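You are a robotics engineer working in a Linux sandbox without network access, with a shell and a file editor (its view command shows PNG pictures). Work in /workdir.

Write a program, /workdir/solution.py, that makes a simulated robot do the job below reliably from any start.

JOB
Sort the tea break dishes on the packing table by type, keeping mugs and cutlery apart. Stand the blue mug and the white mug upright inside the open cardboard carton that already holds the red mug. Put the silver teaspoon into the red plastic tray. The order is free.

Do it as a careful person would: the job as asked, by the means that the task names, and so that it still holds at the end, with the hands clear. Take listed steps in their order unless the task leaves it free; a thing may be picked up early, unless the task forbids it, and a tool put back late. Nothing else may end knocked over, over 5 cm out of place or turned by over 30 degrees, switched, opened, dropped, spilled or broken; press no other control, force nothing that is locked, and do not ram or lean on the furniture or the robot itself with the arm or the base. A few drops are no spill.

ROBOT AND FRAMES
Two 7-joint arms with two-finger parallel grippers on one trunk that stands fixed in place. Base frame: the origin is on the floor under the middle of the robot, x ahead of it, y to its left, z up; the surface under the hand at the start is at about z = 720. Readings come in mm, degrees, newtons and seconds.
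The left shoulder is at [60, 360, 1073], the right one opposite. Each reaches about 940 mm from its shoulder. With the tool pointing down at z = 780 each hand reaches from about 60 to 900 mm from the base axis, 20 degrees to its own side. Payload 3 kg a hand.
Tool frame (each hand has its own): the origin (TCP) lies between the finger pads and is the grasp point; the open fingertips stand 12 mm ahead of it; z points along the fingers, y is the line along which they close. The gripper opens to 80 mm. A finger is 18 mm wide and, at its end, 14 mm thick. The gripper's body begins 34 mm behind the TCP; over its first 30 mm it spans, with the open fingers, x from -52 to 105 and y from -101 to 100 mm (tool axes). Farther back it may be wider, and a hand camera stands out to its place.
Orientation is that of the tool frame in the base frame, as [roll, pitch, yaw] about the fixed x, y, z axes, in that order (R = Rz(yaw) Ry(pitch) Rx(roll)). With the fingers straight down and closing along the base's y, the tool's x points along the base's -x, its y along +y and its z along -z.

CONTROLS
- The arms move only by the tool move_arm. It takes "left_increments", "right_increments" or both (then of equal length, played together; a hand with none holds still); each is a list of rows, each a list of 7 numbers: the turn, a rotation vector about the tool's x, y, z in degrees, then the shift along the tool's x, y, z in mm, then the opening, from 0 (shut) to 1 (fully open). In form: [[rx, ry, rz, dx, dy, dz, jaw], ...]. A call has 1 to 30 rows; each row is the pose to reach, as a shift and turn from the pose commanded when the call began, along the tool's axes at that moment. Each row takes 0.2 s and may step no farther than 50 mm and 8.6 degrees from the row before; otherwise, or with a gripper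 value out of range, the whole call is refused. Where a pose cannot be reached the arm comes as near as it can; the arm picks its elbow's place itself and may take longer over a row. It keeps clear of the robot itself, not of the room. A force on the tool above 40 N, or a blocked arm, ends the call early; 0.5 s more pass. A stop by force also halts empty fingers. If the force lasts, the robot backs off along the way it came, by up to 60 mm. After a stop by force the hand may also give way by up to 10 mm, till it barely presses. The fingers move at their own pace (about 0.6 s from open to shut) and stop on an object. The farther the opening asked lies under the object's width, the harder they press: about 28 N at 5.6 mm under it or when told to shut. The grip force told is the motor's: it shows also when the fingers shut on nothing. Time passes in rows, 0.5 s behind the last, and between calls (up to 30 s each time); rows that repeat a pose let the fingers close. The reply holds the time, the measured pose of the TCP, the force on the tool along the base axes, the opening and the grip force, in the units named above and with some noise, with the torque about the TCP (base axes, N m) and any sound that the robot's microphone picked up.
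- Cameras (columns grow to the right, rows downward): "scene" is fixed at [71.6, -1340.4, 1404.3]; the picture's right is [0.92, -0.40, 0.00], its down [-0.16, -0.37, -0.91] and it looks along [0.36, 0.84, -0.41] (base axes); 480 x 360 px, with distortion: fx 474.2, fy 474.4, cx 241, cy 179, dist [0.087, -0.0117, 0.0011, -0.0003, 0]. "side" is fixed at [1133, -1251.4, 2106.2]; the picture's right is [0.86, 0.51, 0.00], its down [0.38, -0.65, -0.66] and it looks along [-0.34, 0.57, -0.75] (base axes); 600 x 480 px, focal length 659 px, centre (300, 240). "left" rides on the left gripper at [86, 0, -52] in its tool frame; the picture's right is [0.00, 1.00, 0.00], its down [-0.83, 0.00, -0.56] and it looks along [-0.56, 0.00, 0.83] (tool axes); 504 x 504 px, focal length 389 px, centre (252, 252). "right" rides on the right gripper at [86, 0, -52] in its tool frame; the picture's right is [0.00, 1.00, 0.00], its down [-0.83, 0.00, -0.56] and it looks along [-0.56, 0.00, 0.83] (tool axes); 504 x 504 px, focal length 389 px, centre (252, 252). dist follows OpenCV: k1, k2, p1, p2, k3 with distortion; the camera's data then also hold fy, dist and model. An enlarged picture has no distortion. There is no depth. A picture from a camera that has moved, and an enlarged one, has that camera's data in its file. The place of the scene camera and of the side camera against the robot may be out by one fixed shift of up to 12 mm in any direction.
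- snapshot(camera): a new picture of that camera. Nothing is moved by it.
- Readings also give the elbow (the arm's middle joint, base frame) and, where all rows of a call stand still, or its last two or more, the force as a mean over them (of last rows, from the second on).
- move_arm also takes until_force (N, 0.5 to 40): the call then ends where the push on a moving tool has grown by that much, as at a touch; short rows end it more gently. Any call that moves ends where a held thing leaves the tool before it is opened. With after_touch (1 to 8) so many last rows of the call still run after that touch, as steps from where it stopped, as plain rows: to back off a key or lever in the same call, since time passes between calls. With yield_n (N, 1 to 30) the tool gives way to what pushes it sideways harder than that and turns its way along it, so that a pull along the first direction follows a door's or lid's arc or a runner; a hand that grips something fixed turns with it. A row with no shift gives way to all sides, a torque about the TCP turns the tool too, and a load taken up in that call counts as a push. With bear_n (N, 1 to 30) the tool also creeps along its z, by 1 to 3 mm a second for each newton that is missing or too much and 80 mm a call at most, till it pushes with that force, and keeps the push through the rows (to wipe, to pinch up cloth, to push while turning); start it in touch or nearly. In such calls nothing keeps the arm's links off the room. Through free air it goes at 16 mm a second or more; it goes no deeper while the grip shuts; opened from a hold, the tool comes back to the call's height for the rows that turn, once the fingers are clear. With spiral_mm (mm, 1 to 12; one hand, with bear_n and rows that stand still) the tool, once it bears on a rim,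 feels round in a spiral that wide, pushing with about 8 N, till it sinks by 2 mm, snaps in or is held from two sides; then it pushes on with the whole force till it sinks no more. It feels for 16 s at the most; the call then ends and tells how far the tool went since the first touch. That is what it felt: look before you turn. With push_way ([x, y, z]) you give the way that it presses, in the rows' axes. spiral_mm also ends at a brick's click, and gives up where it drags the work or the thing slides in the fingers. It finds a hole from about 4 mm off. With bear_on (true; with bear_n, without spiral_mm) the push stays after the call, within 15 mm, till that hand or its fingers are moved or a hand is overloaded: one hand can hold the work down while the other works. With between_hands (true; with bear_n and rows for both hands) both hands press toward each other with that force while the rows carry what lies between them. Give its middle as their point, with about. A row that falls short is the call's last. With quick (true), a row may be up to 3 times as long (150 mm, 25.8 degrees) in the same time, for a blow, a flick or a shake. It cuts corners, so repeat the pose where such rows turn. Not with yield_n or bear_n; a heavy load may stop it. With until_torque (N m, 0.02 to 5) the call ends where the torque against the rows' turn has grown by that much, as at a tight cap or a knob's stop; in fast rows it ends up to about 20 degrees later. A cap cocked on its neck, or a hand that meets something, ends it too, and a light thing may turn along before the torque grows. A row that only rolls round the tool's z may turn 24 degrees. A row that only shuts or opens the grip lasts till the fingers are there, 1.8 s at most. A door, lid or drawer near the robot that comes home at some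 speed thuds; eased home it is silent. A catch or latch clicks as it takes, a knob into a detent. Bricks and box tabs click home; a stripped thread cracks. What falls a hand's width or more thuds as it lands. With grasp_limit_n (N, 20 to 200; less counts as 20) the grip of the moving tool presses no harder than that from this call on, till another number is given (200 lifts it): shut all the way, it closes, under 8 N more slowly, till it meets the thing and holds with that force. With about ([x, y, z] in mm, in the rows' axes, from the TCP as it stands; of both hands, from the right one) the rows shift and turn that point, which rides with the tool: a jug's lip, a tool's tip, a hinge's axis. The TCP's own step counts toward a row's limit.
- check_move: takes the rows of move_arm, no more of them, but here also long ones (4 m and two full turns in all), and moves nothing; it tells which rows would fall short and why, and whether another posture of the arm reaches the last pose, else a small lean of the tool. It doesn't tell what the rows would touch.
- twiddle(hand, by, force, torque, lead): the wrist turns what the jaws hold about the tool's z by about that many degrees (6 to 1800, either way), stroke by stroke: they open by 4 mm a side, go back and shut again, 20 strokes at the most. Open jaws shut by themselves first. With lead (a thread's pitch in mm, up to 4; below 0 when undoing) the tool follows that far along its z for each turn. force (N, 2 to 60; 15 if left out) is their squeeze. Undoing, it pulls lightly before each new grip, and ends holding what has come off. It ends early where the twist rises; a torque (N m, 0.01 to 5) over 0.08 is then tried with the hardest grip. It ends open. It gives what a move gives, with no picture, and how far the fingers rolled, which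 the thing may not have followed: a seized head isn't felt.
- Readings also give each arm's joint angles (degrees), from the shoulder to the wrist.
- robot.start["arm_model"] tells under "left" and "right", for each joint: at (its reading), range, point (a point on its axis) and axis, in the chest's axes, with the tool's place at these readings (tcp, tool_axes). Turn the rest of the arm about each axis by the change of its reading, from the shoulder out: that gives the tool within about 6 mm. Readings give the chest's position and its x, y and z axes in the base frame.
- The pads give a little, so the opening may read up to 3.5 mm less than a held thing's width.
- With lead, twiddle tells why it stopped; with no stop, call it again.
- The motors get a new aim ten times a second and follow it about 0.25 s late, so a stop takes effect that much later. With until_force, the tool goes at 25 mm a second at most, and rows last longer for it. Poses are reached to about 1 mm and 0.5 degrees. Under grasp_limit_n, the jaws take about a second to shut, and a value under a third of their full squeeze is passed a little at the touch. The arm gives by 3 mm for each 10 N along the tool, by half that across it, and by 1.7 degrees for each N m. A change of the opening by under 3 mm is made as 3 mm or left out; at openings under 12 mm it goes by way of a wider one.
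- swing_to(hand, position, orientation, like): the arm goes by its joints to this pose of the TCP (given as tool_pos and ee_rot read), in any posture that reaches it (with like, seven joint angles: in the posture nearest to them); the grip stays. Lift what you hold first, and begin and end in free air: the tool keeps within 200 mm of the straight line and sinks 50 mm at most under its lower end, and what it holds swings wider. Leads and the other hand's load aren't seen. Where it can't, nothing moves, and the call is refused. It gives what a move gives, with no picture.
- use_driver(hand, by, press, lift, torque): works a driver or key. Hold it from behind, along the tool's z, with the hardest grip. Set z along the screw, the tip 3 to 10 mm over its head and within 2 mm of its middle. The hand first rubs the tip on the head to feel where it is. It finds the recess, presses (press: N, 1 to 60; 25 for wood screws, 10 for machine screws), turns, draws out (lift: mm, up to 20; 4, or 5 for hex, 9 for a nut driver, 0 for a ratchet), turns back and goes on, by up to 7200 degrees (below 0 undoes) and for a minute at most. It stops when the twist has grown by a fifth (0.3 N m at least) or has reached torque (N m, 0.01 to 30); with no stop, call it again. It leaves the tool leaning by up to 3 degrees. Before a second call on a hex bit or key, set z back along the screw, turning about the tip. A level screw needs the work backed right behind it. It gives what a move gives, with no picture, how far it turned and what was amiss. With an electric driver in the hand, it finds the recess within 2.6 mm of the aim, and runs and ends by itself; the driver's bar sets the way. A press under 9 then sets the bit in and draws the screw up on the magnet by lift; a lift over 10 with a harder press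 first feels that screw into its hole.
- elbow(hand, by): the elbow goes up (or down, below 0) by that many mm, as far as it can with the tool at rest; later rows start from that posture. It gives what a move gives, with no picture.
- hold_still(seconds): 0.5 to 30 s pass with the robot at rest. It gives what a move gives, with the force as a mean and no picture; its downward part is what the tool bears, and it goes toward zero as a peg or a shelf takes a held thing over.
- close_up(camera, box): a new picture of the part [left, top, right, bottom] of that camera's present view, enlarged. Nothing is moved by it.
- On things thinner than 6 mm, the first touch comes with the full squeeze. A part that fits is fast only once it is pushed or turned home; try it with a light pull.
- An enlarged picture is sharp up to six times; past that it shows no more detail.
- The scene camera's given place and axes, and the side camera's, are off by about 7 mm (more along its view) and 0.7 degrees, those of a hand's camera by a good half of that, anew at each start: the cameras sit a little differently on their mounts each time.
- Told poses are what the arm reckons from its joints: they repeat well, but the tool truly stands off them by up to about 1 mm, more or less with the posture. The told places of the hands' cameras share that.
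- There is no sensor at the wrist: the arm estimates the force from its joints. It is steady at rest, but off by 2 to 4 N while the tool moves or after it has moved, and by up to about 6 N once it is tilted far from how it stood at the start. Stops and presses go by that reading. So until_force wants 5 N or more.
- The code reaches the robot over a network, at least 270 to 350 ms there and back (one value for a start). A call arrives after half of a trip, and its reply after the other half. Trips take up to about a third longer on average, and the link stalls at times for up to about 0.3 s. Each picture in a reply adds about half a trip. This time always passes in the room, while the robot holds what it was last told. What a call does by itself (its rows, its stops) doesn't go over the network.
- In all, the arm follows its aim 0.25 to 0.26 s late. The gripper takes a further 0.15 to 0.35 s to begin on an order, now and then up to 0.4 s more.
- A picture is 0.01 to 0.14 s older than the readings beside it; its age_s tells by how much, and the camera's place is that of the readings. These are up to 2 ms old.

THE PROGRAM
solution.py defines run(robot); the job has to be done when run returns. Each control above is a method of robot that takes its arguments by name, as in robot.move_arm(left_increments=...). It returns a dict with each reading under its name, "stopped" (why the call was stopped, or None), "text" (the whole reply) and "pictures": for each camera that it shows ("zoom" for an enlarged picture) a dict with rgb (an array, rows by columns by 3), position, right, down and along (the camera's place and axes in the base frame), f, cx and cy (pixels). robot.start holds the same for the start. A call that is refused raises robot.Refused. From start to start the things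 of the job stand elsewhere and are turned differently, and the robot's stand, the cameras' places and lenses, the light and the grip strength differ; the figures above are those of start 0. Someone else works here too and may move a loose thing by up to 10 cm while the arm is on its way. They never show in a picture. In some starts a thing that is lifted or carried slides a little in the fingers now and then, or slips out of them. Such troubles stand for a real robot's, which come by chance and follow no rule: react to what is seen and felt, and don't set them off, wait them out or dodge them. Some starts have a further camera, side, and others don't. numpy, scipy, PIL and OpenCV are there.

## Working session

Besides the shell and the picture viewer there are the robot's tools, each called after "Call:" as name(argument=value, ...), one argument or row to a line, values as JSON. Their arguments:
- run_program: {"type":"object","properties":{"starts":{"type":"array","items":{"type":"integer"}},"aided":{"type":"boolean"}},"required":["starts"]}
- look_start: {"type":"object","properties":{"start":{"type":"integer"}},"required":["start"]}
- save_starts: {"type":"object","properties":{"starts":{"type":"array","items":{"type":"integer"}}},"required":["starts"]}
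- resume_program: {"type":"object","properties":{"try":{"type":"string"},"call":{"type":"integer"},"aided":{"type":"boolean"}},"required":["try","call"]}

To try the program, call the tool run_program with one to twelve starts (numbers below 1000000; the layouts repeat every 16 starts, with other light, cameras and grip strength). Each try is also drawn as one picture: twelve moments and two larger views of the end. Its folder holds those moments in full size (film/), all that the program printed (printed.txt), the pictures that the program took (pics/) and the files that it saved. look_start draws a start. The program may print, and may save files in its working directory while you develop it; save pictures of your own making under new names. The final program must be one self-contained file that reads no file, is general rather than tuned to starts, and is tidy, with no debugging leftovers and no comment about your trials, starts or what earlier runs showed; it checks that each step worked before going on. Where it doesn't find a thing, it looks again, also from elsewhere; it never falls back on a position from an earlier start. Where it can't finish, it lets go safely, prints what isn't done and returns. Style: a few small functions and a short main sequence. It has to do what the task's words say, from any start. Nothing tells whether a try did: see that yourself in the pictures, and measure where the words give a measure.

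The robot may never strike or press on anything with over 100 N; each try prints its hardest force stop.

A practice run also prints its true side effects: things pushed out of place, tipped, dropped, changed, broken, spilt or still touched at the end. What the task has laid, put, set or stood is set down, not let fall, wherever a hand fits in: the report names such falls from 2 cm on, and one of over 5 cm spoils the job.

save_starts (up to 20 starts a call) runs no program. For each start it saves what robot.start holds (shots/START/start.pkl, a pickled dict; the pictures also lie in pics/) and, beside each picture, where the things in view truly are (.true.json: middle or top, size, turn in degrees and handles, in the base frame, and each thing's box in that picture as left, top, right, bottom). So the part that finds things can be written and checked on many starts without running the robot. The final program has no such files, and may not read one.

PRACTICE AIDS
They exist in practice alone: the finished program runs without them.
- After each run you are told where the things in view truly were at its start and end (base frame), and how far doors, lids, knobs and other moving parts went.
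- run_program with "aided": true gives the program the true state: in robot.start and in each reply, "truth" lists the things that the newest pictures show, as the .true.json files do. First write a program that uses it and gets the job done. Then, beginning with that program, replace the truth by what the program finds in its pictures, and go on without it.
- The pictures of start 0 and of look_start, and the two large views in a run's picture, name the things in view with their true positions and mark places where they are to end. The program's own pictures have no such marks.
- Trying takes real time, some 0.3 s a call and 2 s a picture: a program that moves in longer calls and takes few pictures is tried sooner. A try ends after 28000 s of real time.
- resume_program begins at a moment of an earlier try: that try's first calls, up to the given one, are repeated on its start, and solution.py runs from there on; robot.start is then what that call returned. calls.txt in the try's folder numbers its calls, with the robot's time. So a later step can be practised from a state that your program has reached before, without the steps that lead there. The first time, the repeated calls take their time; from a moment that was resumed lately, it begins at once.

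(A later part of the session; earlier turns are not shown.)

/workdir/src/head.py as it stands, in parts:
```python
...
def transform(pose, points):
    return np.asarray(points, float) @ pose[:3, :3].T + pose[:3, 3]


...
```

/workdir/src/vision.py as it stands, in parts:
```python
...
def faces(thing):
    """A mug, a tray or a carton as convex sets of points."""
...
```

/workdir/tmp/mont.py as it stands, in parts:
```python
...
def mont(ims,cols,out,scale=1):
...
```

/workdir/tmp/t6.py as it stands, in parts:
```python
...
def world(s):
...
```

```bash
cd /workdir; ls; ls src tmp runs | head -120; cat src/head.py; cat src/vision.py
```

```text
pics
runs
shots
solution.py
src
start0
tmp
runs:
002_start0
003_start0
003_start1
003_start2
003_start3
004_start10
004_start11
004_start12
004_start13
004_start14
004_start15
004_start4
004_start5
004_start6
004_start7
004_start8
004_start9
005_start9

src:
head.py
plan.py
vision.py

tmp:
a.png
cal1.py
col1.py
data.py
kin.py
look1.py
look2.py
mont.py
obs.pkl
rim1.py
scene_0.png
scene_1.png
side_0.png
side_1.png
side_2.png
side_3.png
t1.py
t2.py
t3.py
t4.py
t5.py
t6.py
tr.py
"""Stand the blue and the white mug in the carton that holds the red mug; lay the teaspoon in the red tray.

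Lengths are in mm and angles in radians, in the robot's base frame. Poses are 4 x 4 matrices.
"""
from dataclasses import dataclass, replace
from itertools import product

import cv2
import numpy as np
from scipy import ndimage
from scipy.spatial.transform import Rotation

TABLE = 720.0
FLOOR = TABLE + 4                       # inside a carton or the tray
MUG_RADIUS, MUG_HEIGHT = 39.0, 95.0
TRAY_SIZE = (206.0, 246.0, 70.0)
CARTON_SIZE = (410.0, 300.0, 160.0)     # a first guess: each carton is measured
WORK_AREA = ((150, 900), (-850, 800))
HANDS = ("left", "right")


def frame(position=(0, 0, 0), yaw=0.0, pitch=0.0, roll=0.0):
    pose = np.eye(4)
    pose[:3, :3] = Rotation.from_euler("ZYX", [yaw, pitch, roll]).as_matrix()
    pose[:3, 3] = position
    return pose


def transform(pose, points):
    return np.asarray(points, float) @ pose[:3, :3].T + pose[:3, 3]


def heading(angle):
    return np.stack([np.cos(angle), np.sin(angle), np.zeros_like(angle)], -1)


# ---------------------------------------------------------------- seeing

COLOURS = {"brown": (32, 12, 0.33), "red": (0, 18, 0.45), "blue": (224, 25, 0.25)}  # hue, range, saturation
CIRCLE = heading(np.radians(np.arange(0, 360, 15)))
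PAD_TIPS = np.array([0.0, 32.7, 102.2])  # the middle between the open fingertips, in the camera's axes


@dataclass
class Thing:
    """Something that lies at a place, with its handle or its long side towards yaw."""
    name: str
    place: np.ndarray
    yaw: float
    size: tuple = ()
    flaps: tuple = ()

    @property
    def pose(self):
        return frame(self.place, self.yaw)

    def contains(self, point, margin=0.0):
        local = transform(np.linalg.inv(self.pose), point)
        return bool(np.all(np.abs(local[:2]) < np.array(self.size[:2]) / 2 + margin))


def calibrate(pictures):
    """A hand camera's colour cast and mounting error, from pictures with its fingers open."""
    colours = np.concatenate([p["rgb"][::4, ::4].reshape(-1, 3) for p in pictures]) + 1.0
    grey = colours[(colours.min(1) > 0.7 * colours.max(1)) & (colours.max(1) < 250)]
    white = np.median(grey[grey.sum(1) > np.median(grey.sum(1))], 0)
    brightest = ndimage.gaussian_filter(np.max([p["rgb"].max(2) for p in pictures], 0).astype(float), 0.8)
    inner, tip = [], []
    for corner in (brightest[300:, :180], brightest[300:, :-181:-1]):
        dark = corner < 0.6 * np.percentile(corner, 5) + 0.4 * np.median(corner[:25])
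        labels, _ = ndimage.label(ndimage.binary_opening(dark, np.ones((5, 5))))
        pad = labels == 1 + np.argmax(np.bincount(labels.ravel(), minlength=2)[1:])
        inner.append(len(pad.T) - np.argmax(pad.any(0)[::-1]))
        tip.append(300 + np.median(np.argmax(pad, 0)[max(inner[-1] - 32, 0):inner[-1] - 14]))
    first, (left, right) = pictures[0], (inner[0], brightest.shape[1] - inner[1])
    tips = np.array([(left + right) / 2 - first["cx"], np.mean(tip) - first["cy"], first["f"]]) * 80 / (right - left)
    error = PAD_TIPS - tips
    return white, error if np.linalg.norm(error) < 15 else np.zeros(3)


class View:
    """A hand camera's picture with its colours and its place set right."""

    def __init__(self, picture, white, mount_error, fingers_open=True):
        self.axes = np.array([picture["right"], picture["down"], picture["along"]])
        self.position = picture["position"] + mount_error @ self.axes
        self.f, self.centre = picture["f"], np.array([picture["cx"], picture["cy"]]) - 0.5
        self.rgb = (picture["rgb"] / white).astype(np.float32)
        self.valid = np.ones(self.rgb.shape[:2], np.float32)
        self.valid[335:] = 0
        self.valid[335:, 140:-140] = fingers_open
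        hue, saturation, _ = cv2.split(cv2.cvtColor(cv2.GaussianBlur(self.rgb, (0, 0), 0.7), cv2.COLOR_RGB2HSV))
        self.masks = {name: ((np.abs((hue - middle + 180) % 360 - 180) < spread) & (saturation > least)).astype(np.float32)
                      for name, (middle, spread, least) in COLOURS.items()}

    def pixels(self, points):
        local = (points - self.position) @ self.axes.T
        return self.centre + self.f * local[..., :2] / np.maximum(local[..., 2:], 1)

    def sample(self, image, points):
        """The image's values at a 2-d array of points in the room, zero outside the picture."""
        return cv2.remap(image, self.pixels(points).astype(np.float32), None, cv2.INTER_LINEAR)

    def sees(self, points):
        return self.sample(self.valid, points) > 0.99

    def outline(self, faces):
        """The pixels that these convex sets of points cover."""
        canvas = np.zeros_like(self.valid)
        for face in faces:
            corners = np.round(self.pixels(face).clip(-5000, 5000) * 16).astype(np.int32)
            cv2.fillConvexPoly(canvas, cv2.convexHull(corners), 1, shift=4)
        return canvas


def grid(area, z, step):
    x, y = np.meshgrid(np.arange(*area[0], step), np.arange(*area[1], step), indexing="ij")
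    return np.dstack([x, y, np.full(x.shape, z)]).astype(float)


def around(place, reach):
    return [(c - reach, c + reach + 0.1) for c in place[:2]]


def peak(scores):
    return np.unravel_index(np.argmax(scores), scores.shape)


def colour_map(views, colour, points):
    """From 1 where every view shows the colour to -1 where none does; 0 where none sees the point."""
    seen = np.array([view.sees(points) for view in views])
    votes = np.array([2 * view.sample(view.masks[colour], points) - 1 for view in views])
    return ((votes * seen).sum(0) / np.maximum(seen.sum(0), 1)).astype(np.float32)


def box_corners(size):
    return np.array(list(product((-0.5, 0.5), (-0.5, 0.5), (0, 1)))) * size


def flap_frames(carton):
    """For each flap its hinge (x runs along the flap, y along the hinge) and the hinge's length."""
    length, width, height = carton.size
    for side, slope in enumerate(carton.flaps):
        out, hinge = (width, length) if side % 2 else (length, width)
        yield carton.pose @ frame(yaw=side * np.pi / 2) @ frame((out / 2, 0, height), pitch=-slope), hinge


def faces(thing):
    """A mug, a tray or a carton as convex sets of points."""
    if thing.name == "carton":
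        sheet = np.array(list(product((0, 0.5), (-0.5, 0.5), (0,))))
        return [transform(thing.pose, box_corners(thing.size))] + [
            transform(pose, sheet * (min(thing.size[:2]), hinge - 12, 0)) for pose, hinge in flap_frames(thing)]
    if thing.name == "tray":
        lip = box_corners(np.subtract(thing.size, (30, 30, 0)))[1::2, None] + 15 * CIRCLE
        return [transform(thing.pose, np.concatenate([*lip, *lip * (0.95, 0.95, 0)]))]
    body = np.concatenate([MUG_RADIUS * CIRCLE + (0, 0, z) for z in (0, MUG_HEIGHT)])
    return [transform(thing.pose, body), transform(thing.pose, box_corners((40, 14, 66)) + (58, 0, 22))]


def fit_outline(build, values, steps, views, colour, shrink):
    """Adjust the values till the outline of build(values) matches the colour in all views."""
    def small(image):
        return cv2.resize(image, None, fx=1 / shrink, fy=1 / shrink, interpolation=cv2.INTER_AREA)

    def misfit(trial, blur):
        shape = faces(build(trial))
        return np.concatenate([cv2.GaussianBlur((small(view.outline(shape)) - mask) * valid, (0, 0), blur).ravel()
                               for view, (mask, valid) in zip(views, targets)])

    targets = [(small(view.masks[colour]), small(view.valid)) for view in views]
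    for blur in (3, 3, 3, 3, 2, 2, 2, 2, 1, 1, 1, 1):
        step = np.array(steps) * blur
        slopes = np.array([misfit(values + d, blur) - misfit(values - d, blur) for d in np.diag(step)]) / 2
        change = np.linalg.solve(slopes @ slopes.T + np.eye(len(step)), slopes @ misfit(values, blur))
        values = values - step * change.clip(-3, 3)
    return build(values)


def best_match(evidence, points, thing):
    """Where and how turned the thing's plan covers most evidence: x, y, yaw and the share covered."""
    step, best = points[1, 0, 0] - points[0, 0, 0], (-np.inf,)
    for yaw in np.radians(np.arange(0, 180, 6)):
        plan = np.zeros((81, 81), np.float32)
        for face in faces(replace(thing, place=np.zeros(3), yaw=yaw)):
            cv2.fillConvexPoly(plan, cv2.convexHull(np.round(face[:, 1::-1] / step + 40).astype(np.int32)), 1)
        score = cv2.filter2D(evidence, -1, plan / plan.sum(), borderType=cv2.BORDER_CONSTANT)
        best = max(best, (score.max(), *points[peak(score)][:2], yaw))
    return np.array(best[1:]), best[0]


def find_cartons(views):
    def build(v):
        return Thing("carton", np.array([*v[:2], TABLE]), v[2], tuple(v[3:6]), tuple(v[6:]))

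    points = grid(((100, 1500), (-1100, 1100)), TABLE + 190, 12)
    evidence, cartons = colour_map(views, "brown", points), []
    shape = np.r_[CARTON_SIZE, [0.6] * 4]
    while len(cartons) < 3:
        start, share = best_match(evidence, points, build(np.r_[0, 0, 0, shape]))
        if share < 0.12:
            break
        steps = [4, 4, 0.015, 6, 6, 6] + [0.06] * 4
        cartons.append(fit_outline(build, np.r_[start, shape], steps, views, "brown", 3))
        evidence[np.linalg.norm(points[..., :2] - start[:2], axis=2) < 400] = -1
    return cartons


def find_tray(views, area=WORK_AREA):
    def build(v):
        return Thing("tray", np.array([*v[:2], TABLE]), v[2], TRAY_SIZE)

    points = grid(area, TABLE + TRAY_SIZE[2], 6)
    start, share = best_match(colour_map(views, "red", points), points, build(np.zeros(3)))
    return fit_outline(build, start, [3, 3, 0.02], views, "red", 2) if share > 0.4 else None


def rim_scores(view, points):
    """For each point, how clearly it is the middle of a mug's bright rim (0 to 1)."""
    step = points[1, 0, 0] - points[0, 0, 0]
    light = np.log(view.sample(view.rgb, points).mean(2) + 0.05)
    slopes = np.array([ndimage.gaussian_filter(light, 1.2 / step, order=o) / step for o in ((1, 0), (0, 1))])
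    slopes *= ndimage.binary_erosion(view.sees(points), iterations=3) / (np.hypot(*slopes) + 0.01)
    offsets = np.mgrid[-30:31, -30:31] * step
    radius = np.hypot(*offsets) + 1e-6
    ring = np.exp(-(radius - MUG_RADIUS + 5) ** 2 / 2) - np.exp(-(radius - MUG_RADIUS) ** 2 / 2)
    kernels = offsets / radius * ring / np.abs(ring).sum()
    return sum(cv2.filter2D(s, -1, k, borderType=cv2.BORDER_CONSTANT) for s, k in zip(slopes, kernels))


def wall_share(view, place, colour):
    """How much of the mug's wall that faces the camera has this colour."""
    wall = place + MUG_RADIUS * CIRCLE[:, None] + np.outer(np.arange(25, 85, 10), (0, 0, 1))
    facing = (CIRCLE @ (view.position - place) - MUG_RADIUS).clip(0)[:, None] * view.sees(wall)
    return (view.sample(view.masks[colour], wall) * facing).sum() / (facing.sum() + 1)


def handle_scores(view, place, colour):
    """For every third degree, how clearly the arch of a handle stands out from what lies beside it."""
    angles, arch = np.radians(np.arange(0, 360, 3)), np.radians(np.arange(20, 80, 5))
    middle = heading(angles)[:, None] * (39 + 33 * np.cos(arch))[:, None] + np.outer(57 + 30 * np.sin(arch), (0, 0, 1))
    aside = 10 * heading(angles + np.pi / 2)[:, None]
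    image = 7 * np.log(view.rgb.mean(2) + 0.05) if colour == "white" else view.masks[colour]
    on, left, right = (view.sample(image, place + middle + k * aside) for k in (0, 1, -1))
    score = ((on - np.maximum(left, right)).clip(-0.3, 1) * view.sees(place + middle)).mean(1)
    return ndimage.gaussian_filter1d(score, 1, mode="wrap")


def describe_mug(sightings):
    """The mug that these pairs of a view and a place show."""
    handles = {c: np.mean([handle_scores(*s, c) for s in sightings], 0) for c in ("blue", "red", "white")}
    evidence = {c: handles[c].max() + np.mean([wall_share(*s, c) for s in sightings]) for c in ("blue", "red")}
    colour = max(evidence, key=evidence.get) if max(evidence.values()) > 0.25 else "white"
    describe_mug.last = evidence
    return Thing(colour, np.mean([place for _, place in sightings], 0), np.radians(3.0 * np.argmax(handles[colour])))


def find_mugs(views, area=WORK_AREA):
    """The upright mugs in the area, by colour."""
    points = grid(area, TABLE + MUG_HEIGHT, 1.5)
    scores, mugs = np.array([rim_scores(view, points) for view in views]), {}
    while scores.max() > 0.33:
        distance = np.linalg.norm(points - points[peak(scores)[1:]], axis=2)
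        mug = describe_mug([(view, points[peak(score)] - (0, 0, MUG_HEIGHT))
                            for view, score in zip(views, scores * (distance < 15)) if score.max() > 0.3])
        mug.ev = describe_mug.last
        mugs.setdefault(mug.name, mug)
        scores[:, distance < 60] = 0
    return mugs


def detail_map(views, points, hiding):
    """How much fine detail the views show at each point (0 to 1), and whether any has a free sight of it."""
    step, total, count = points[1, 0, 0] - points[0, 0, 0], 0, 0
    for view in views:
        image = view.sample(view.rgb, points)
        smooth = cv2.GaussianBlur(image, (0, 0), 3.5 / step)
        detail = np.abs(cv2.GaussianBlur(image, (0, 0), 1 / step) - smooth).max(2) / (smooth.max(2) + 0.05)
        detail = cv2.GaussianBlur(detail, (0, 0), 1.5 / step)
        free = view.sample(view.valid * (1 - view.outline(hiding)), points) > 0.99
        free = ndimage.binary_erosion(free, iterations=int(7 / step))
        total, count = total + free * detail / (detail + 0.03), count + free
    return (total / np.maximum(count, 1)).astype(np.float32), count > 0


def spoon_parts(yaw, step):
    """Masks of the parts of a teaspoon, and of the patches of bare ground round it."""
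    x, y = np.mgrid[-int(100 / step):int(100 / step) + 1, -int(100 / step):int(100 / step) + 1] * step
    along, across = -x * np.cos(yaw) - y * np.sin(yaw), y * np.cos(yaw) - x * np.sin(yaw)
    bowl, shaft = np.hypot((along - 47) / 23, across / 14) < 1, (along > -70) & (along < 20)
    by_bowl = (np.abs(np.hypot((along - 47) / 38, across / 29) - 1) < 0.1) & (along > 25)
    by_shaft, on_shaft = shaft & (np.abs(np.abs(across) - 16) < 3), shaft & (np.abs(across) < 5)
    spoon = [bowl & (across > 4), bowl & (across < -4), on_shaft & (along > -25), on_shaft & (along < -25)]
    ground = [by_bowl & (across > 12), by_bowl & (across < -12), by_bowl & (np.abs(across) < 12),
              by_shaft & (across > 0), by_shaft & (across < 0), np.hypot(along + 89, across) < 8]
    return spoon, ground


def find_spoon(views, hiding, area=WORK_AREA, step=3.0, yaws=np.radians(np.arange(0, 360, 6))):
    """The teaspoon, its yaw pointing to the handle's end: a glinting bowl and a thin bar on plain ground."""
    points, best = grid(area, TABLE + 7, step), (-np.inf,)
    detail, seen = detail_map(views, points, hiding)
    clutter = ndimage.gaussian_filter(detail, 50 / step) / (ndimage.gaussian_filter(1.0 * seen, 50 / step) + 0.01)
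    detail[~seen] = 0.3
    for yaw in yaws:
        spoon, ground = (np.array([cv2.filter2D(detail, -1, part / np.float32(part.sum())) for part in parts])
                         for parts in spoon_parts(yaw, step))
        score = (spoon.min(0) + spoon.mean(0) - ground.max(0) - ground.mean(0)) / 2 - (clutter - 0.3).clip(0) * 1.5
        best = max(best, (score.max(), *points[peak(score)][:2], yaw))
    find_spoon.last = best[0]
    return Thing("spoon", np.array([*best[1:3], TABLE]), best[3]) if best[0] > 0.28 else None
```

```bash
cd /workdir; cat src/plan.py; cat tmp/t6.py; cat tmp/data.py; cat tmp/t1.py; cat tmp/mont.py
```

```text
# ---------------------------------------------------------------- planning
# A tool pose is x, y, z, yaw, pitch, roll; with the three angles at zero the fingers point down and close along y.

SAFE_HEIGHT = TABLE + 420   # what hangs from a tool at this height passes over the flaps
OPENING = 40.0
SIDESTEPS = np.r_[[[0, 0, 0]], 55 * CIRCLE[::3], 110 * CIRCLE[::3]]  # ways out from under a flap
FOREARM = [(-10, 0, 55), (40, 0, 55), (82, 0, 52), (90, -55, 38), (85, -105, 36), (65, -150, 44),
           (30, -190, 54), (0, -235, 60), (0, -290, 62), (0, -345, 64)]  # aside, along, radius: from the wrist
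FINGERS = [(0, side * (OPENING / 2 + y), z, r) for side in (1, -1) for y, z, r in ((7, 2, 10), (12, -12, 11), (15, -26, 12))]
GRIPPER = ([(0, y, z, r) for z, r in ((-54, 20), (-80, 23)) for y in np.linspace(-82, 82, 9)]
           + [(0, 0, z, 50) for z in (-130, -170, -210, -250)]
           + [(90, 0, -54, 20), (60, 0, -78, 10), (-38, 0, -57, 19), (-38, 0, -78, 19), (0, 92, -105, 14),
              (-35, -35, -127, 30), (-52, -52, -122, 24)])


def tool_axes(poses):
    return Rotation.from_euler("ZYX", poses[..., 3:]).as_matrix() * (-1, 1, -1)


def wrap(angle):
    return (angle + np.pi) % (2 * np.pi) - np.pi


class Arm:
    """The kinematics and the bulk of an arm, for many postures at once."""

    def __init__(self, start, hand):
        model, chest = start["arm_model"][hand], np.array(start["chest position"])
        self.hand, self.sign = hand, 1 if hand == "right" else -1
        self.rest, self.limits = np.radians(model["at"]), np.radians(model["range"]).T
        self.limits[0, 3] = np.radians(25)  # the elbow stays short of straight
        self.points, self.axes = np.array(model["point"]) + chest, np.array(model["axis"])
        self.tool = np.array(model["tcp"]) + chest, np.array(model["tool_axes"]).T
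        self.gripper = np.array(GRIPPER + FINGERS) * (1, self.sign, 1, 1)

    def forward(self, joints):
        """The tool's position and axes, and a point and an axis for each joint."""
        turn, shift, points, axes = np.eye(3)[None], np.zeros((len(joints), 3)), [], []
        for angle, point, axis in zip((joints - self.rest).T, self.points, self.axes):
            points.append(turn @ point + shift)
            turn = turn @ Rotation.from_rotvec(np.outer(angle, axis)).as_matrix()
            shift = points[-1] - turn @ point
            axes.append(turn @ axis)
        return turn @ self.tool[0] + shift, turn @ self.tool[1], np.stack(points, 1), np.stack(axes, 1)

    def track(self, joints, poses, rounds=2):
        """Move to the poses by the least joint motion, as the robot does."""
        for _ in range(rounds):
            position, turn, points, axes = self.forward(joints)
            slopes = np.dstack([np.cross(axes, position[:, None] - points) / 1000, axes])
            error = np.c_[(poses[:, :3] - position) / 1000, Rotation.from_matrix(tool_axes(poses) @ turn.mT).as_rotvec()]
            change = (slopes @ np.linalg.solve(slopes.mT @ slopes + 1e-4 * np.eye(6), error[..., None]))[..., 0]
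            joints = joints + change / np.maximum(1, np.abs(change).max(1, keepdims=True) / 0.4)
        return joints

    def posture(self, poses):
        """Joint angles for the poses, with the elbow up."""
        bearing = np.arctan2(*(poses[:, :2] - self.points[0, :2]).T[::-1])
        joints = np.tile(np.radians([0.0, 10, 0, 110, 0, 70, 0]), (len(poses), 1))
        joints[:, 0] = self.sign * bearing
        joints[:, 6] = wrap(self.sign * (bearing - poses[:, 3]) + np.pi / 4) - np.pi / 4
        return self.track(joints, poses, 12)

    def balls(self, joints, load):
        """Balls (x, y, z, radius) that fill the arm, its gripper and the load, which is in the tool's frame."""
        position, turn, points, axes = self.forward(joints)
        links = [(points[:, 4] + self.sign * (aside * axes[:, 5] + along * axes[:, 4]), r) for aside, along, r in FOREARM]
        links += [(points[:, 3] + aside * axes[:, 3], 65) for aside in (-55, 0, 55)]
        links += [((points[:, 4] + position - 207 * turn[:, :, 2]) / 2, 52)]
        held = np.concatenate([np.broadcast_to(b, (len(joints), *np.shape(b)[-2:])) for b in (self.gripper, load)], 1)
        held[..., :3] = position[:, None] + held[..., :3] @ turn.mT
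        return np.concatenate([np.stack([np.c_[c, np.full(len(c), r)] for c, r in links], 1), held], 1)


def blocks_of(thing):
    """The thing as blocks: the pose of the middle, the half sizes and a radius added round the sides."""
    if thing.name == "spoon":
        return [(thing.pose @ frame((0, 0, 6)), (58, 0, 6), 14)]
    if not thing.size:
        return [(thing.pose @ frame((0, 0, MUG_HEIGHT / 2)), (0, 0, MUG_HEIGHT / 2), MUG_RADIUS),
                (thing.pose @ frame((55, 0, 55)), (16, 0, 34), 6)]
    length, width, height = thing.size
    blocks = []
    for side in range(4):
        out, wall = (width, length) if side % 2 else (length, width)
        pose = thing.pose @ frame(yaw=side * np.pi / 2) @ frame((out / 2 - 3, 0, height / 2))
        blocks.append((pose, (3, wall / 2, height / 2), 0))
    flap = min(length, width) / 4
    return blocks + [(pose @ frame((flap, 0, 0)), (flap, hinge / 2, 3), 0) for pose, hinge in flap_frames(thing)]


def balls_of(thing):
    """Balls that fill a mug or the spoon."""
    if thing.name == "spoon":
        balls = np.array([(x, 0, 7, 14 if x < -30 else 6) for x in (-57, -40, -20, 0, 20, 35, 50, 65)], float)
    else:
        balls = np.array([(*26 * c[:2], z, 13) for c in CIRCLE[::3] for z in (10, 80)]
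                         + [(0, 0, 48, MUG_RADIUS), (66, 0, 40, 11), (66, 0, 70, 11)])
    return np.c_[transform(thing.pose, balls[:, :3]), balls[:, 3]]


class Room:
    """What an arm has to keep clear of."""

    def __init__(self, things):
        robot = [(frame((60, y, 950)), (0, 0, 220), 110) for y in (-360, 360)] + [(frame((0, 0, 700)), (200, 520, 40), 0)]
        poses, halves, radii = zip(*robot, *[block for thing in things for block in blocks_of(thing)])
        self.inverse = np.linalg.inv(poses).astype(np.float32)
        self.halves, self.radii = np.float32(halves), np.float32(radii)

    def gaps(self, balls):
        """For each set of balls, its least distance from each block."""
        balls = np.float32(balls)
        x, y, z = (np.abs(balls[..., :3] @ self.inverse[:, i, :3].T + self.inverse[:, i, 3]) - self.halves[:, i]
                   for i in range(3))
        side = np.sqrt(x.clip(0) ** 2 + y.clip(0) ** 2) - self.radii
        return (np.sqrt(side.clip(0) ** 2 + z.clip(0) ** 2) - balls[..., 3:]).min(-2)


def between(start, end, length, angle):
    """Poses after start up to end, no farther apart than that length and angle."""
    change = np.atleast_2d(end - start)
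    count = max(np.linalg.norm(change[:, :3], axis=1).max() / length, np.abs(change[:, 3:]).sum(1).max() / angle)
    return [start + (end - start) * share for share in np.linspace(0, 1, int(count) + 2)[1:]]


def rehearse(arm, joints, paths, load, room):
    """What following each path of poses costs in tight gaps and strained joints; infinite if it cannot be done."""
    poses = [paths[:, 0]] + [p for i in range(1, paths.shape[1]) for p in between(paths[:, i - 1], paths[:, i], 25, 0.2)]
    gaps, slack = np.inf, np.inf
    for pose in poses:
        joints = arm.track(joints, pose)
        balls = arm.balls(joints, load)
        body = balls[:, :-len(FINGERS) - load.shape[1]]
        gaps = np.minimum(gaps, np.c_[room.gaps(balls), (body[..., 2] - body[..., 3]).min(1) - FLOOR])
        reached = np.linalg.norm(arm.forward(joints)[0] - pose[:, :3], axis=1) < 2
        margin = np.degrees(np.minimum(joints - arm.limits[0], arm.limits[1] - joints)) - 8
        slack = np.minimum(slack, np.where(reached, margin.min(1), -1))
    cost = 100 * np.exp(-gaps.clip(0) / 8).sum(1) + 20 * np.exp(-slack.clip(0) / 8)
    return np.where((gaps.min(1) > 4) & (slack > 0), cost, np.inf)


def cheapest(costs, count):
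    order = np.argsort(costs)[:count]
    return order[np.isfinite(costs[order])]


def descents(poses, hover):
    """For each pose and sidestep, the path down to it by a high, a hovering and a near pose, and its cost."""
    paths = np.tile(poses[:, None, None], (1, len(SIDESTEPS), 4, 1))
    paths[:, :, :2, :3] += SIDESTEPS[:, None]
    paths[:, :, 0, 2] = SAFE_HEIGHT
    paths[:, :, 1:3, 2] += (hover, 35)
    return paths.reshape(-1, 4, 6), np.tile(np.linalg.norm(SIDESTEPS, axis=1) / 10, len(poses))


def grasps(thing):
    """Tool poses that pinch a mug's wall or the spoon's handle, and how little each is liked."""
    poses, costs = [], []
    if thing.name == "spoon":
        for along, turn, pitch, roll in product((15, 30), (0, np.pi), np.radians(np.arange(-30, 31, 10)),
                                                np.radians(np.arange(-15, 16, 7.5))):
            height = 13 + 9 * abs(np.sin(pitch))
            poses.append([*transform(thing.pose, (along, 0, height)), thing.yaw + turn, pitch, roll])
            costs.append(30 * abs(pitch) + 150 * abs(roll) + along / 3 - 5)
    else:
        for angle, turn, pitch in product(np.radians(np.arange(60, 301, 15)), (-np.pi / 2, np.pi / 2), (0, -0.26, 0.26, -0.52, 0.52)):
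            point = (MUG_RADIUS - 2) * heading(angle) + (0, 0, MUG_HEIGHT - 15 + 8 * abs(pitch))
            poses.append([*transform(thing.pose, point), thing.yaw + angle + turn, pitch, 0])
            costs.append(40 * abs(pitch) + 3 * abs(np.sin(angle)))
    return np.array(poses), np.array(costs)


def in_tool(balls, poses):
    """The balls as they lie in the frame of each tool pose."""
    return np.dstack([(balls[:, :3] - poses[:, None, :3]) @ tool_axes(poses), np.tile(balls[:, 3], (len(poses), 1))])


def plan_picks(arm, thing, room, count, now=None):
    """The cheapest ways to pick the thing up: cost, path, and the posture at the top of the path."""
    poses, costs = grasps(thing)
    balls = balls_of(thing) - (0, 0, 0, 6)
    costs = costs + rehearse(arm, arm.posture(poses), poses[:, None], in_tool(balls, poses), room)
    keep = cheapest(costs, 16)
    if not len(keep):
        return []
    paths, extra = descents(poses[keep], 130)
    joints = arm.posture(paths[:, 0])
    extra += np.repeat(grasps(thing)[1][keep], len(SIDESTEPS)) + rehearse(arm, joints, paths, in_tool(balls, paths[:, -1]), room)
    best = np.arange(len(keep)) * len(SIDESTEPS) + extra.reshape(len(keep), -1).argmin(1)
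    return [(extra[i], paths[i], joints[i]) for i in best[cheapest(extra[best], count)]]


def plan_carry(arm, joints, start, thing, grasp, spots, room):
    """The cheapest path from the pose start to set the thing, held by that grasp, on one of the spots."""
    places, costs = np.repeat(spots[:, :3], 24, 0), np.repeat(spots[:, 4], 24)
    turns = wrap((spots[:, 3:4] + np.radians(np.arange(0, 360, 15))).ravel() - grasp[3])
    poses = np.tile(grasp, (len(places), 1))
    poses[:, :3] = places + Rotation.from_euler("z", turns[:, None]).apply(grasp[:3] - thing.place)
    poses[:, 3] += turns
    load, costs = in_tool(balls_of(thing), grasp[None]), costs + np.abs(turns)
    keep = cheapest(costs + rehearse(arm, arm.posture(poses), poses[:, None], load, room), 30)
    if not len(keep):
        return np.inf, None
    paths, extra = descents(poses[keep], 200)
    paths = np.concatenate([np.tile(start, (len(paths), 1, 1)), paths], 1)
    extra += np.repeat(costs[keep], len(SIDESTEPS)) + rehearse(arm, np.tile(joints, (len(paths), 1)), paths, load, room)
    return extra.min(), paths[extra.argmin()]


def spots_in(box, company):
    """Places on the floor of a carton or the tray: x, y, z, the yaw of its sides, and a cost that grows away from company."""
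    x, y = (np.linspace(-1, 1, 2 * int(r / step) + 1) * r for r, step in
            [(s / 2 - 70, 30) if box.name == "carton" else (24, 12) for s in box.size[:2]])
    places = transform(box.pose, list(product(x, y, [FLOOR - TABLE])))
    return np.c_[places, np.full(len(places), box.yaw), 0.08 * np.linalg.norm(places - company.place, axis=1)]

from data import *
import time
exec(open('src/head.py').read()+open('src/vision.py').read()+open('src/plan.py').read())
from rim1 import axis
def world(s):
    log,p,T=load(s); c=np.array(T['wide carton']['centre'][:2]); R=np.radians
    W={'carton':Thing('carton',np.r_[c,720],R(82),(420,300,172),tuple(R([44,60,44,10]))),
       'other':Thing('carton',np.r_[c+(430,-674),720],R(85),(400,300,152),tuple(R([30,20,30,30]))),
       'tray':Thing('tray',np.r_[T['reject tray']['centre'][:2],720],R(T['reject tray']['yaw']),TRAY_SIZE),
       'red':Thing('red',np.r_[c+(66,113),724],R(-90)),
       'spoon':Thing('spoon',np.r_[T['teaspoon']['centre'][:2],720],R(T['teaspoon']['yaw']+180))}
    for k in('blue','white'): W[k]=Thing(k,np.r_[axis(T[k]),720],R(T[k]['yaw']))
    return log[0],W
if __name__=='__main__':
  for s in range(16):
    st,W=world(s); arms={h:Arm(st,h) for h in HANDS}; t=time.time(); print(s,end=' ')
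    for k in ('blue','white','spoon'):
        room=Room([v for n,v in W.items() if n!=k]); res=[]
        print('|',k,end=' ')
        for h in HANDS:
            picks=plan_picks(arms[h],W[k],room,2)
            best=(np.inf,np.inf,None,None)
            for c,path,j in picks:
                c2,p2=plan_carry(arms[h],j,path[0],W[k],path[-1],spots_in(*((W['tray'],W['tray']) if k=='spoon' else (W['carton'],W['red']))),room)
                if c+c2<best[0]+best[1] or best[2] is None: best=(c,c2,path,p2)
            print(h[0],f'{best[0]:.0f}+{best[1]:.0f}',np.round(np.degrees(best[2][-1,4:])).astype(int) if best[2] is not None else '',end=' ')
            res.append(best)
        b=min(res,key=lambda b:b[0]+b[1])
        if b[3] is not None:
            turn=b[3][-1,3]-b[2][-1,3]
            W[k]=replace(W[k],place=b[3][-1,:3]+Rotation.from_euler('z',turn).apply(W[k].place-b[2][-1,:3]),yaw=W[k].yaw+turn)
    print(round(time.time()-t),flush=True)
import pickle,glob,numpy as np,sys
sys.path.insert(0,'/workdir/tmp'); sys.path.insert(0,'/workdir')
from mont import mont
def load(s):
    f=glob.glob(f'/workdir/runs/00[34]_start{s}/log.pkl')[0]
    log,p=pickle.load(open(f,'rb'))
    T={}
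    for r in log:
        for t in (r.get('truth') or []):
            if 'centre' not in t: continue
            T[(t['name'],tuple(t['centre']))]=t
    out={}
    mugs=[t for t in T.values() if t['name']=='mug']
    for t in T.values():
        if t['name']!='mug': out[t['name']]=t
    for t in mugs:
        if t['centre'][2]>769: out['red']=t
    m=sorted([t for t in mugs if t['centre'][2]<769],key=lambda t:t['centre'][0])
    out['blue'],out['white']=m
    return log,p,out
from data import *
import time,cv2
exec(open('src/head.py').read()+open('src/vision.py').read())
def views_of(p):
    V=[]
    for h in 'LR':
        ps=[p[h+k] for k in '123']; w,e=calibrate(ps); V+=[View(q,w,e) for q in ps]
    return V
def draw(v,things):
    im=np.clip(v.rgb*170,0,255).astype(np.uint8).copy()
    for t in things:
        for f in faces(t):
            cv2.polylines(im,[cv2.convexHull(np.round(v.pixels(f)).astype(np.int32))],True,(0,255,255),1)
    return im
if __name__=='__main__':
  ims=[]
  for s in range(16):
    log,p,T=load(s); V=views_of(p); t=time.time()
    C=find_cartons(V); tr=find_tray(V)
    w=np.array(T['wide carton']['centre'])
    print(s,round(time.time()-t,1),'tray',np.round(tr.place[:2]-T['reject tray']['centre'][:2],1),round((np.degrees(tr.yaw)-T['reject tray']['yaw']+90)%180-90,1),end=' ')
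    for c in C: print('|',np.round(c.place[:2]-w[:2]).astype(int),round(np.degrees(c.yaw),1),np.round(c.size).astype(int),np.round(np.degrees(c.flaps)).astype(int),end='')
    print()
    if s in (0,11,14): ims+=[draw(V[i],C+[tr]) for i in (2,3,4)]
  mont(ims,3,'tmp/a.png',0.8)
import sys,pickle,numpy as np
from PIL import Image
def mont(ims,cols,out,scale=1):
    h=max(i.shape[0] for i in ims); w=max(i.shape[1] for i in ims)
    rows=(len(ims)+cols-1)//cols
    M=np.zeros((rows*h,cols*w,3),np.uint8)
    for k,i in enumerate(ims):
        if i.ndim==2: i=np.dstack([i]*3)
        M[k//cols*h:k//cols*h+i.shape[0],k%cols*w:k%cols*w+i.shape[1]]=i
    im=Image.fromarray(M)
    if scale!=1: im=im.resize((int(im.width*scale),int(im.height*scale)),Image.LANCZOS)
    im.save(out)
```

```bash
cd /workdir; cat solution.py; ls runs/005_start9 runs/005_start9/*; cat runs/005_start9/calls.txt; cat tmp/t3.py
```

```text
import numpy as np, pickle, time, os
from scipy.spatial.transform import Rotation as Rot
def pose(r,h):
    return np.array(r[h+'_tool_pos']), Rot.from_euler('xyz',r[h+'_ee_rot'],degrees=True)
def rows(r,h,p,R,n,jaw=1):
    p0,R0=pose(r,h)
    rv=(R0.inv()*R).as_rotvec(degrees=True); d=R0.inv().apply(p-p0)
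    return [list(map(float,[*(rv*(i+1)/n),*(d*(i+1)/n),jaw])) for i in range(n)]
def nrows(r,h,p,R):
    p0,R0=pose(r,h)
    return int(max(np.linalg.norm(p-p0)/40,np.degrees((R0.inv()*R).magnitude())/7))+1
def tool(yaw,pitch):
    return Rot.from_euler('z',yaw,degrees=True)*Rot.from_euler('y',pitch,degrees=True)*Rot.from_euler('xyz',[180,0,180],degrees=True)


def run(robot):
    log=[('start',robot.start)]; r=robot.start; pics={}
    def both(pl,Rl,pr,Rr):
        nonlocal r
        n=max(nrows(r,'left',pl,Rl),nrows(r,'right',pr,Rr))
        r=robot.move_arm(left_increments=rows(r,'left',pl,Rl,n),right_increments=rows(r,'right',pr,Rr,n))
        log.append((('both',n),r))
    def one(h,p,R,k=1):
        nonlocal r
        p=np.array(p,float)
        n=min(30,nrows(r,h,p,R)*k)
        r=robot.move_arm(**{h+'_increments':rows(r,h,p,R,n)})
        log.append(((h,n,p,R.as_matrix()),r))
    def snap(name,c):
        s=robot.snapshot(camera=c); pics[name]=(s['pictures'][c],r)
    def eul(R): return [float(v) for v in R.as_euler('xyz',degrees=True)]
    pl,Rl=pose(r,'left'); pr,Rr=pose(r,'right')
    both(np.r_[pl[:2],1200],Rl,np.r_[pr[:2],1200],Rr)
    A=np.array
    both(A([400,350,1250]),tool(0,0),A([450,-150,1200]),tool(0,0))
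    one('left',[450,230,1230],tool(-90,-50))
    for yaw in (0,90,-60,-120):
        one('right',[450,-150,1200],tool(yaw,0)); snap(f'hand{yaw}','left')
    one('right',[450,-150,1200],tool(0,0))
    one('left',[400,500,1300],tool(0,0))
    for p,y,pi in [([450,-350,1150],0,0),([450,0,1150],0,0),([450,200,1150],0,0),([450,200,1150],60,0),([450,-350,1150],0,0),([450,-350,1150],0,0),([300,-100,1150],-90,0),([300,-100,900],-90,0),([300,-100,1150],90,0),([300,-100,900],90,0),([300,-100,900],90,-25),([300,-100,1150],90,-25),([450,-350,1150],0,0)]:
        one('right',p,tool(y,pi))
    r=robot.elbow(hand='right',by=-60); log.append(('elbow',r))
    for p,y,pi in [([450,-350,1150],0,0),([450,-350,1100],0,0),([450,-350,950],0,0),([450,-150,1150],0,0),([450,-350,1150],0,0)]:
        one('right',p,tool(y,pi))
    for like in ([60,-20,-60,120,-20,70,0],[-50,-20,50,120,20,70,0]):
        r=robot.swing_to(hand='right',position=[450,-300,1150],orientation=eul(tool(0,0)),like=like); log.append((('swing',like),r))
        for p,y,pi in [([450,-300,1140],0,0),([450,-300,950],0,0),([450,-300,1150],0,0),([450,0,1150],0,0)]:
            one('right',p,tool(y,pi))
    for k,r in log: print(k if isinstance(k,str) else k[:2],r['t'],r['right_tool_pos'],r['right_joint angles'],r['right_elbow'],r['stopped'])
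    pickle.dump((log,pics),open('log.pkl','wb'))
runs/005_start9/calls.txt
runs/005_start9/film.png
runs/005_start9/log.pkl
runs/005_start9/printed.txt
runs/005_start9/solution.py

runs/005_start9:
calls.txt
film
film.png
log.pkl
pics
printed.txt
solution.py

runs/005_start9/film:
00_0s.png
01_9s.png
02_21s.png
03_29s.png
04_42s.png
05_50s.png
06_64s.png
07_70s.png
08_86s.png
09_93s.png
10_105s.png
11_105s.png

runs/005_start9/pics:
000_left.json
000_left.png
000_right.json
000_right.png
000_scene.json
000_scene.png
000_side.json
000_side.png
006_left.json
006_left.png
009_left.json
009_left.png
012_left.json
012_left.png
014_left.json
014_left.png
1 2.0 s move_arm
2 4.2 s move_arm
3 8.8 s move_arm
4 10.7 s move_arm
5 11.1 s snapshot
6 14.8 s move_arm
7 15.1 s snapshot
8 20.6 s move_arm
9 21.0 s snapshot
10 23.9 s move_arm
11 24.2 s snapshot
12 28.9 s move_arm
13 32.9 s move_arm
14 35.0 s move_arm
15 37.8 s move_arm
16 39.6 s move_arm
17 42.3 s move_arm
18 46.0 s move_arm
19 47.1 s move_arm
20 50.2 s move_arm
21 51.3 s move_arm
22 57.0 s move_arm
23 59.3 s move_arm
24 61.9 s move_arm
25 64.3 s move_arm
26 68.0 s move_arm
27 69.6 s elbow
28 70.8 s move_arm
29 72.1 s move_arm
30 73.8 s move_arm
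31 77.1 s move_arm
32 79.3 s move_arm
33 86.0 s swing_to
34 87.1 s move_arm
35 89.0 s move_arm
36 90.9 s move_arm
37 93.5 s move_arm
38 97.5 s swing_to
39 98.6 s move_arm
40 100.4 s move_arm
41 102.3 s move_arm
42 104.8 s move_arm
from t1 import *
from rim1 import axis
wrap=lambda a:(a+180)%360-180
ims=[]
for s in range(16):
    log,p,T=load(s); V=views_of(p); t=time.time()
    C=find_cartons(V); tr=find_tray(V); t1=time.time(); M=find_mugs(V); t2=time.time()
    hid=[f for x in C+[tr]+list(M.values()) for f in faces(x)]
    sp=find_spoon(V,hid); t3=time.time(); sc=find_spoon.last
    sp2=find_spoon(V,hid+[transform(sp.pose,box_corners((160,45,10)))]); 
    w=np.array(T['wide carton']['centre']); c=C[0]
    print(s,round(t3-t2,1),end=' ')
    print([round(float(max(m.ev.values())),1) for m in M.values()],end='')
    for k,m in {}.items():
        if k in T: print(k[0],np.round(m.place[:2]-axis(T[k])),round(wrap(np.degrees(m.yaw)-T[k]['yaw'])),end=' ')
        else: print(k[0],end=' ')
        print('ev',np.round(list(m.ev.values()),1),end=' ')
    print('sp',np.round(sp.place[:2]-T['teaspoon']['centre'][:2]),round(wrap(np.degrees(sp.yaw)-T['teaspoon']['yaw']+180)),round(sc,2),round(find_spoon.last,2),sp2 and sp2.place[:2])
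    if s in (0,8): 
        d,seen=detail_map(V,grid(WORK_AREA,727,3.0),hid); ims.append((d*255).astype(np.uint8))
mont(ims,2,'tmp/a.png')
```

View /workdir/start0/pics/000_side.png

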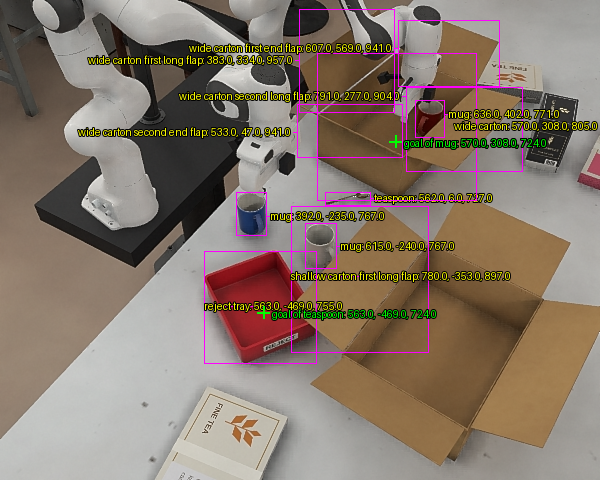

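```bash
cd /workdir; cat > tmp/top.py <<'E'
from t6 import *
def top(W,extra=None,title=''):
    S=0.42; im=np.full((int(1050*S),int(1600*S),3),230,np.uint8)
    px=lambda P: np.round(np.c_[(800-P[:,1])*S,(1100-P[:,0])*S]).astype(np.int32)
    col={'carton':(150,100,40),'tray':(220,0,0),'red':(220,0,0),'blue':(0,0,220),'white':(90,90,90)}
    for k,t in W.items():
        if t.name=='spoon':
            cv2.polylines(im,[px(transform(t.pose,[(-70,0,0),(70,0,0)]))],False,(0,0,0),2); cv2.circle(im,tuple(px(transform(t.pose,[(-47,0,0)]))[0].tolist()),6,(0,0,0),-1)
        else:
            for f in faces(t): cv2.polylines(im,[cv2.convexHull(px(f))],True,col[t.name],1)
    for y in(-360,360): cv2.circle(im,tuple(px(np.array([[60,y]]))[0].tolist()),40,(0,120,0),1)
    cv2.putText(im,title,(5,20),0,0.7,(0,0,0),2)
    return im
if __name__=='__main__':
    mont([top(world(s)[1],title=str(s)) for s in range(16)],4,'tmp/a.png',0.72)
E
python tmp/top.py
```

```text
(no output)
```

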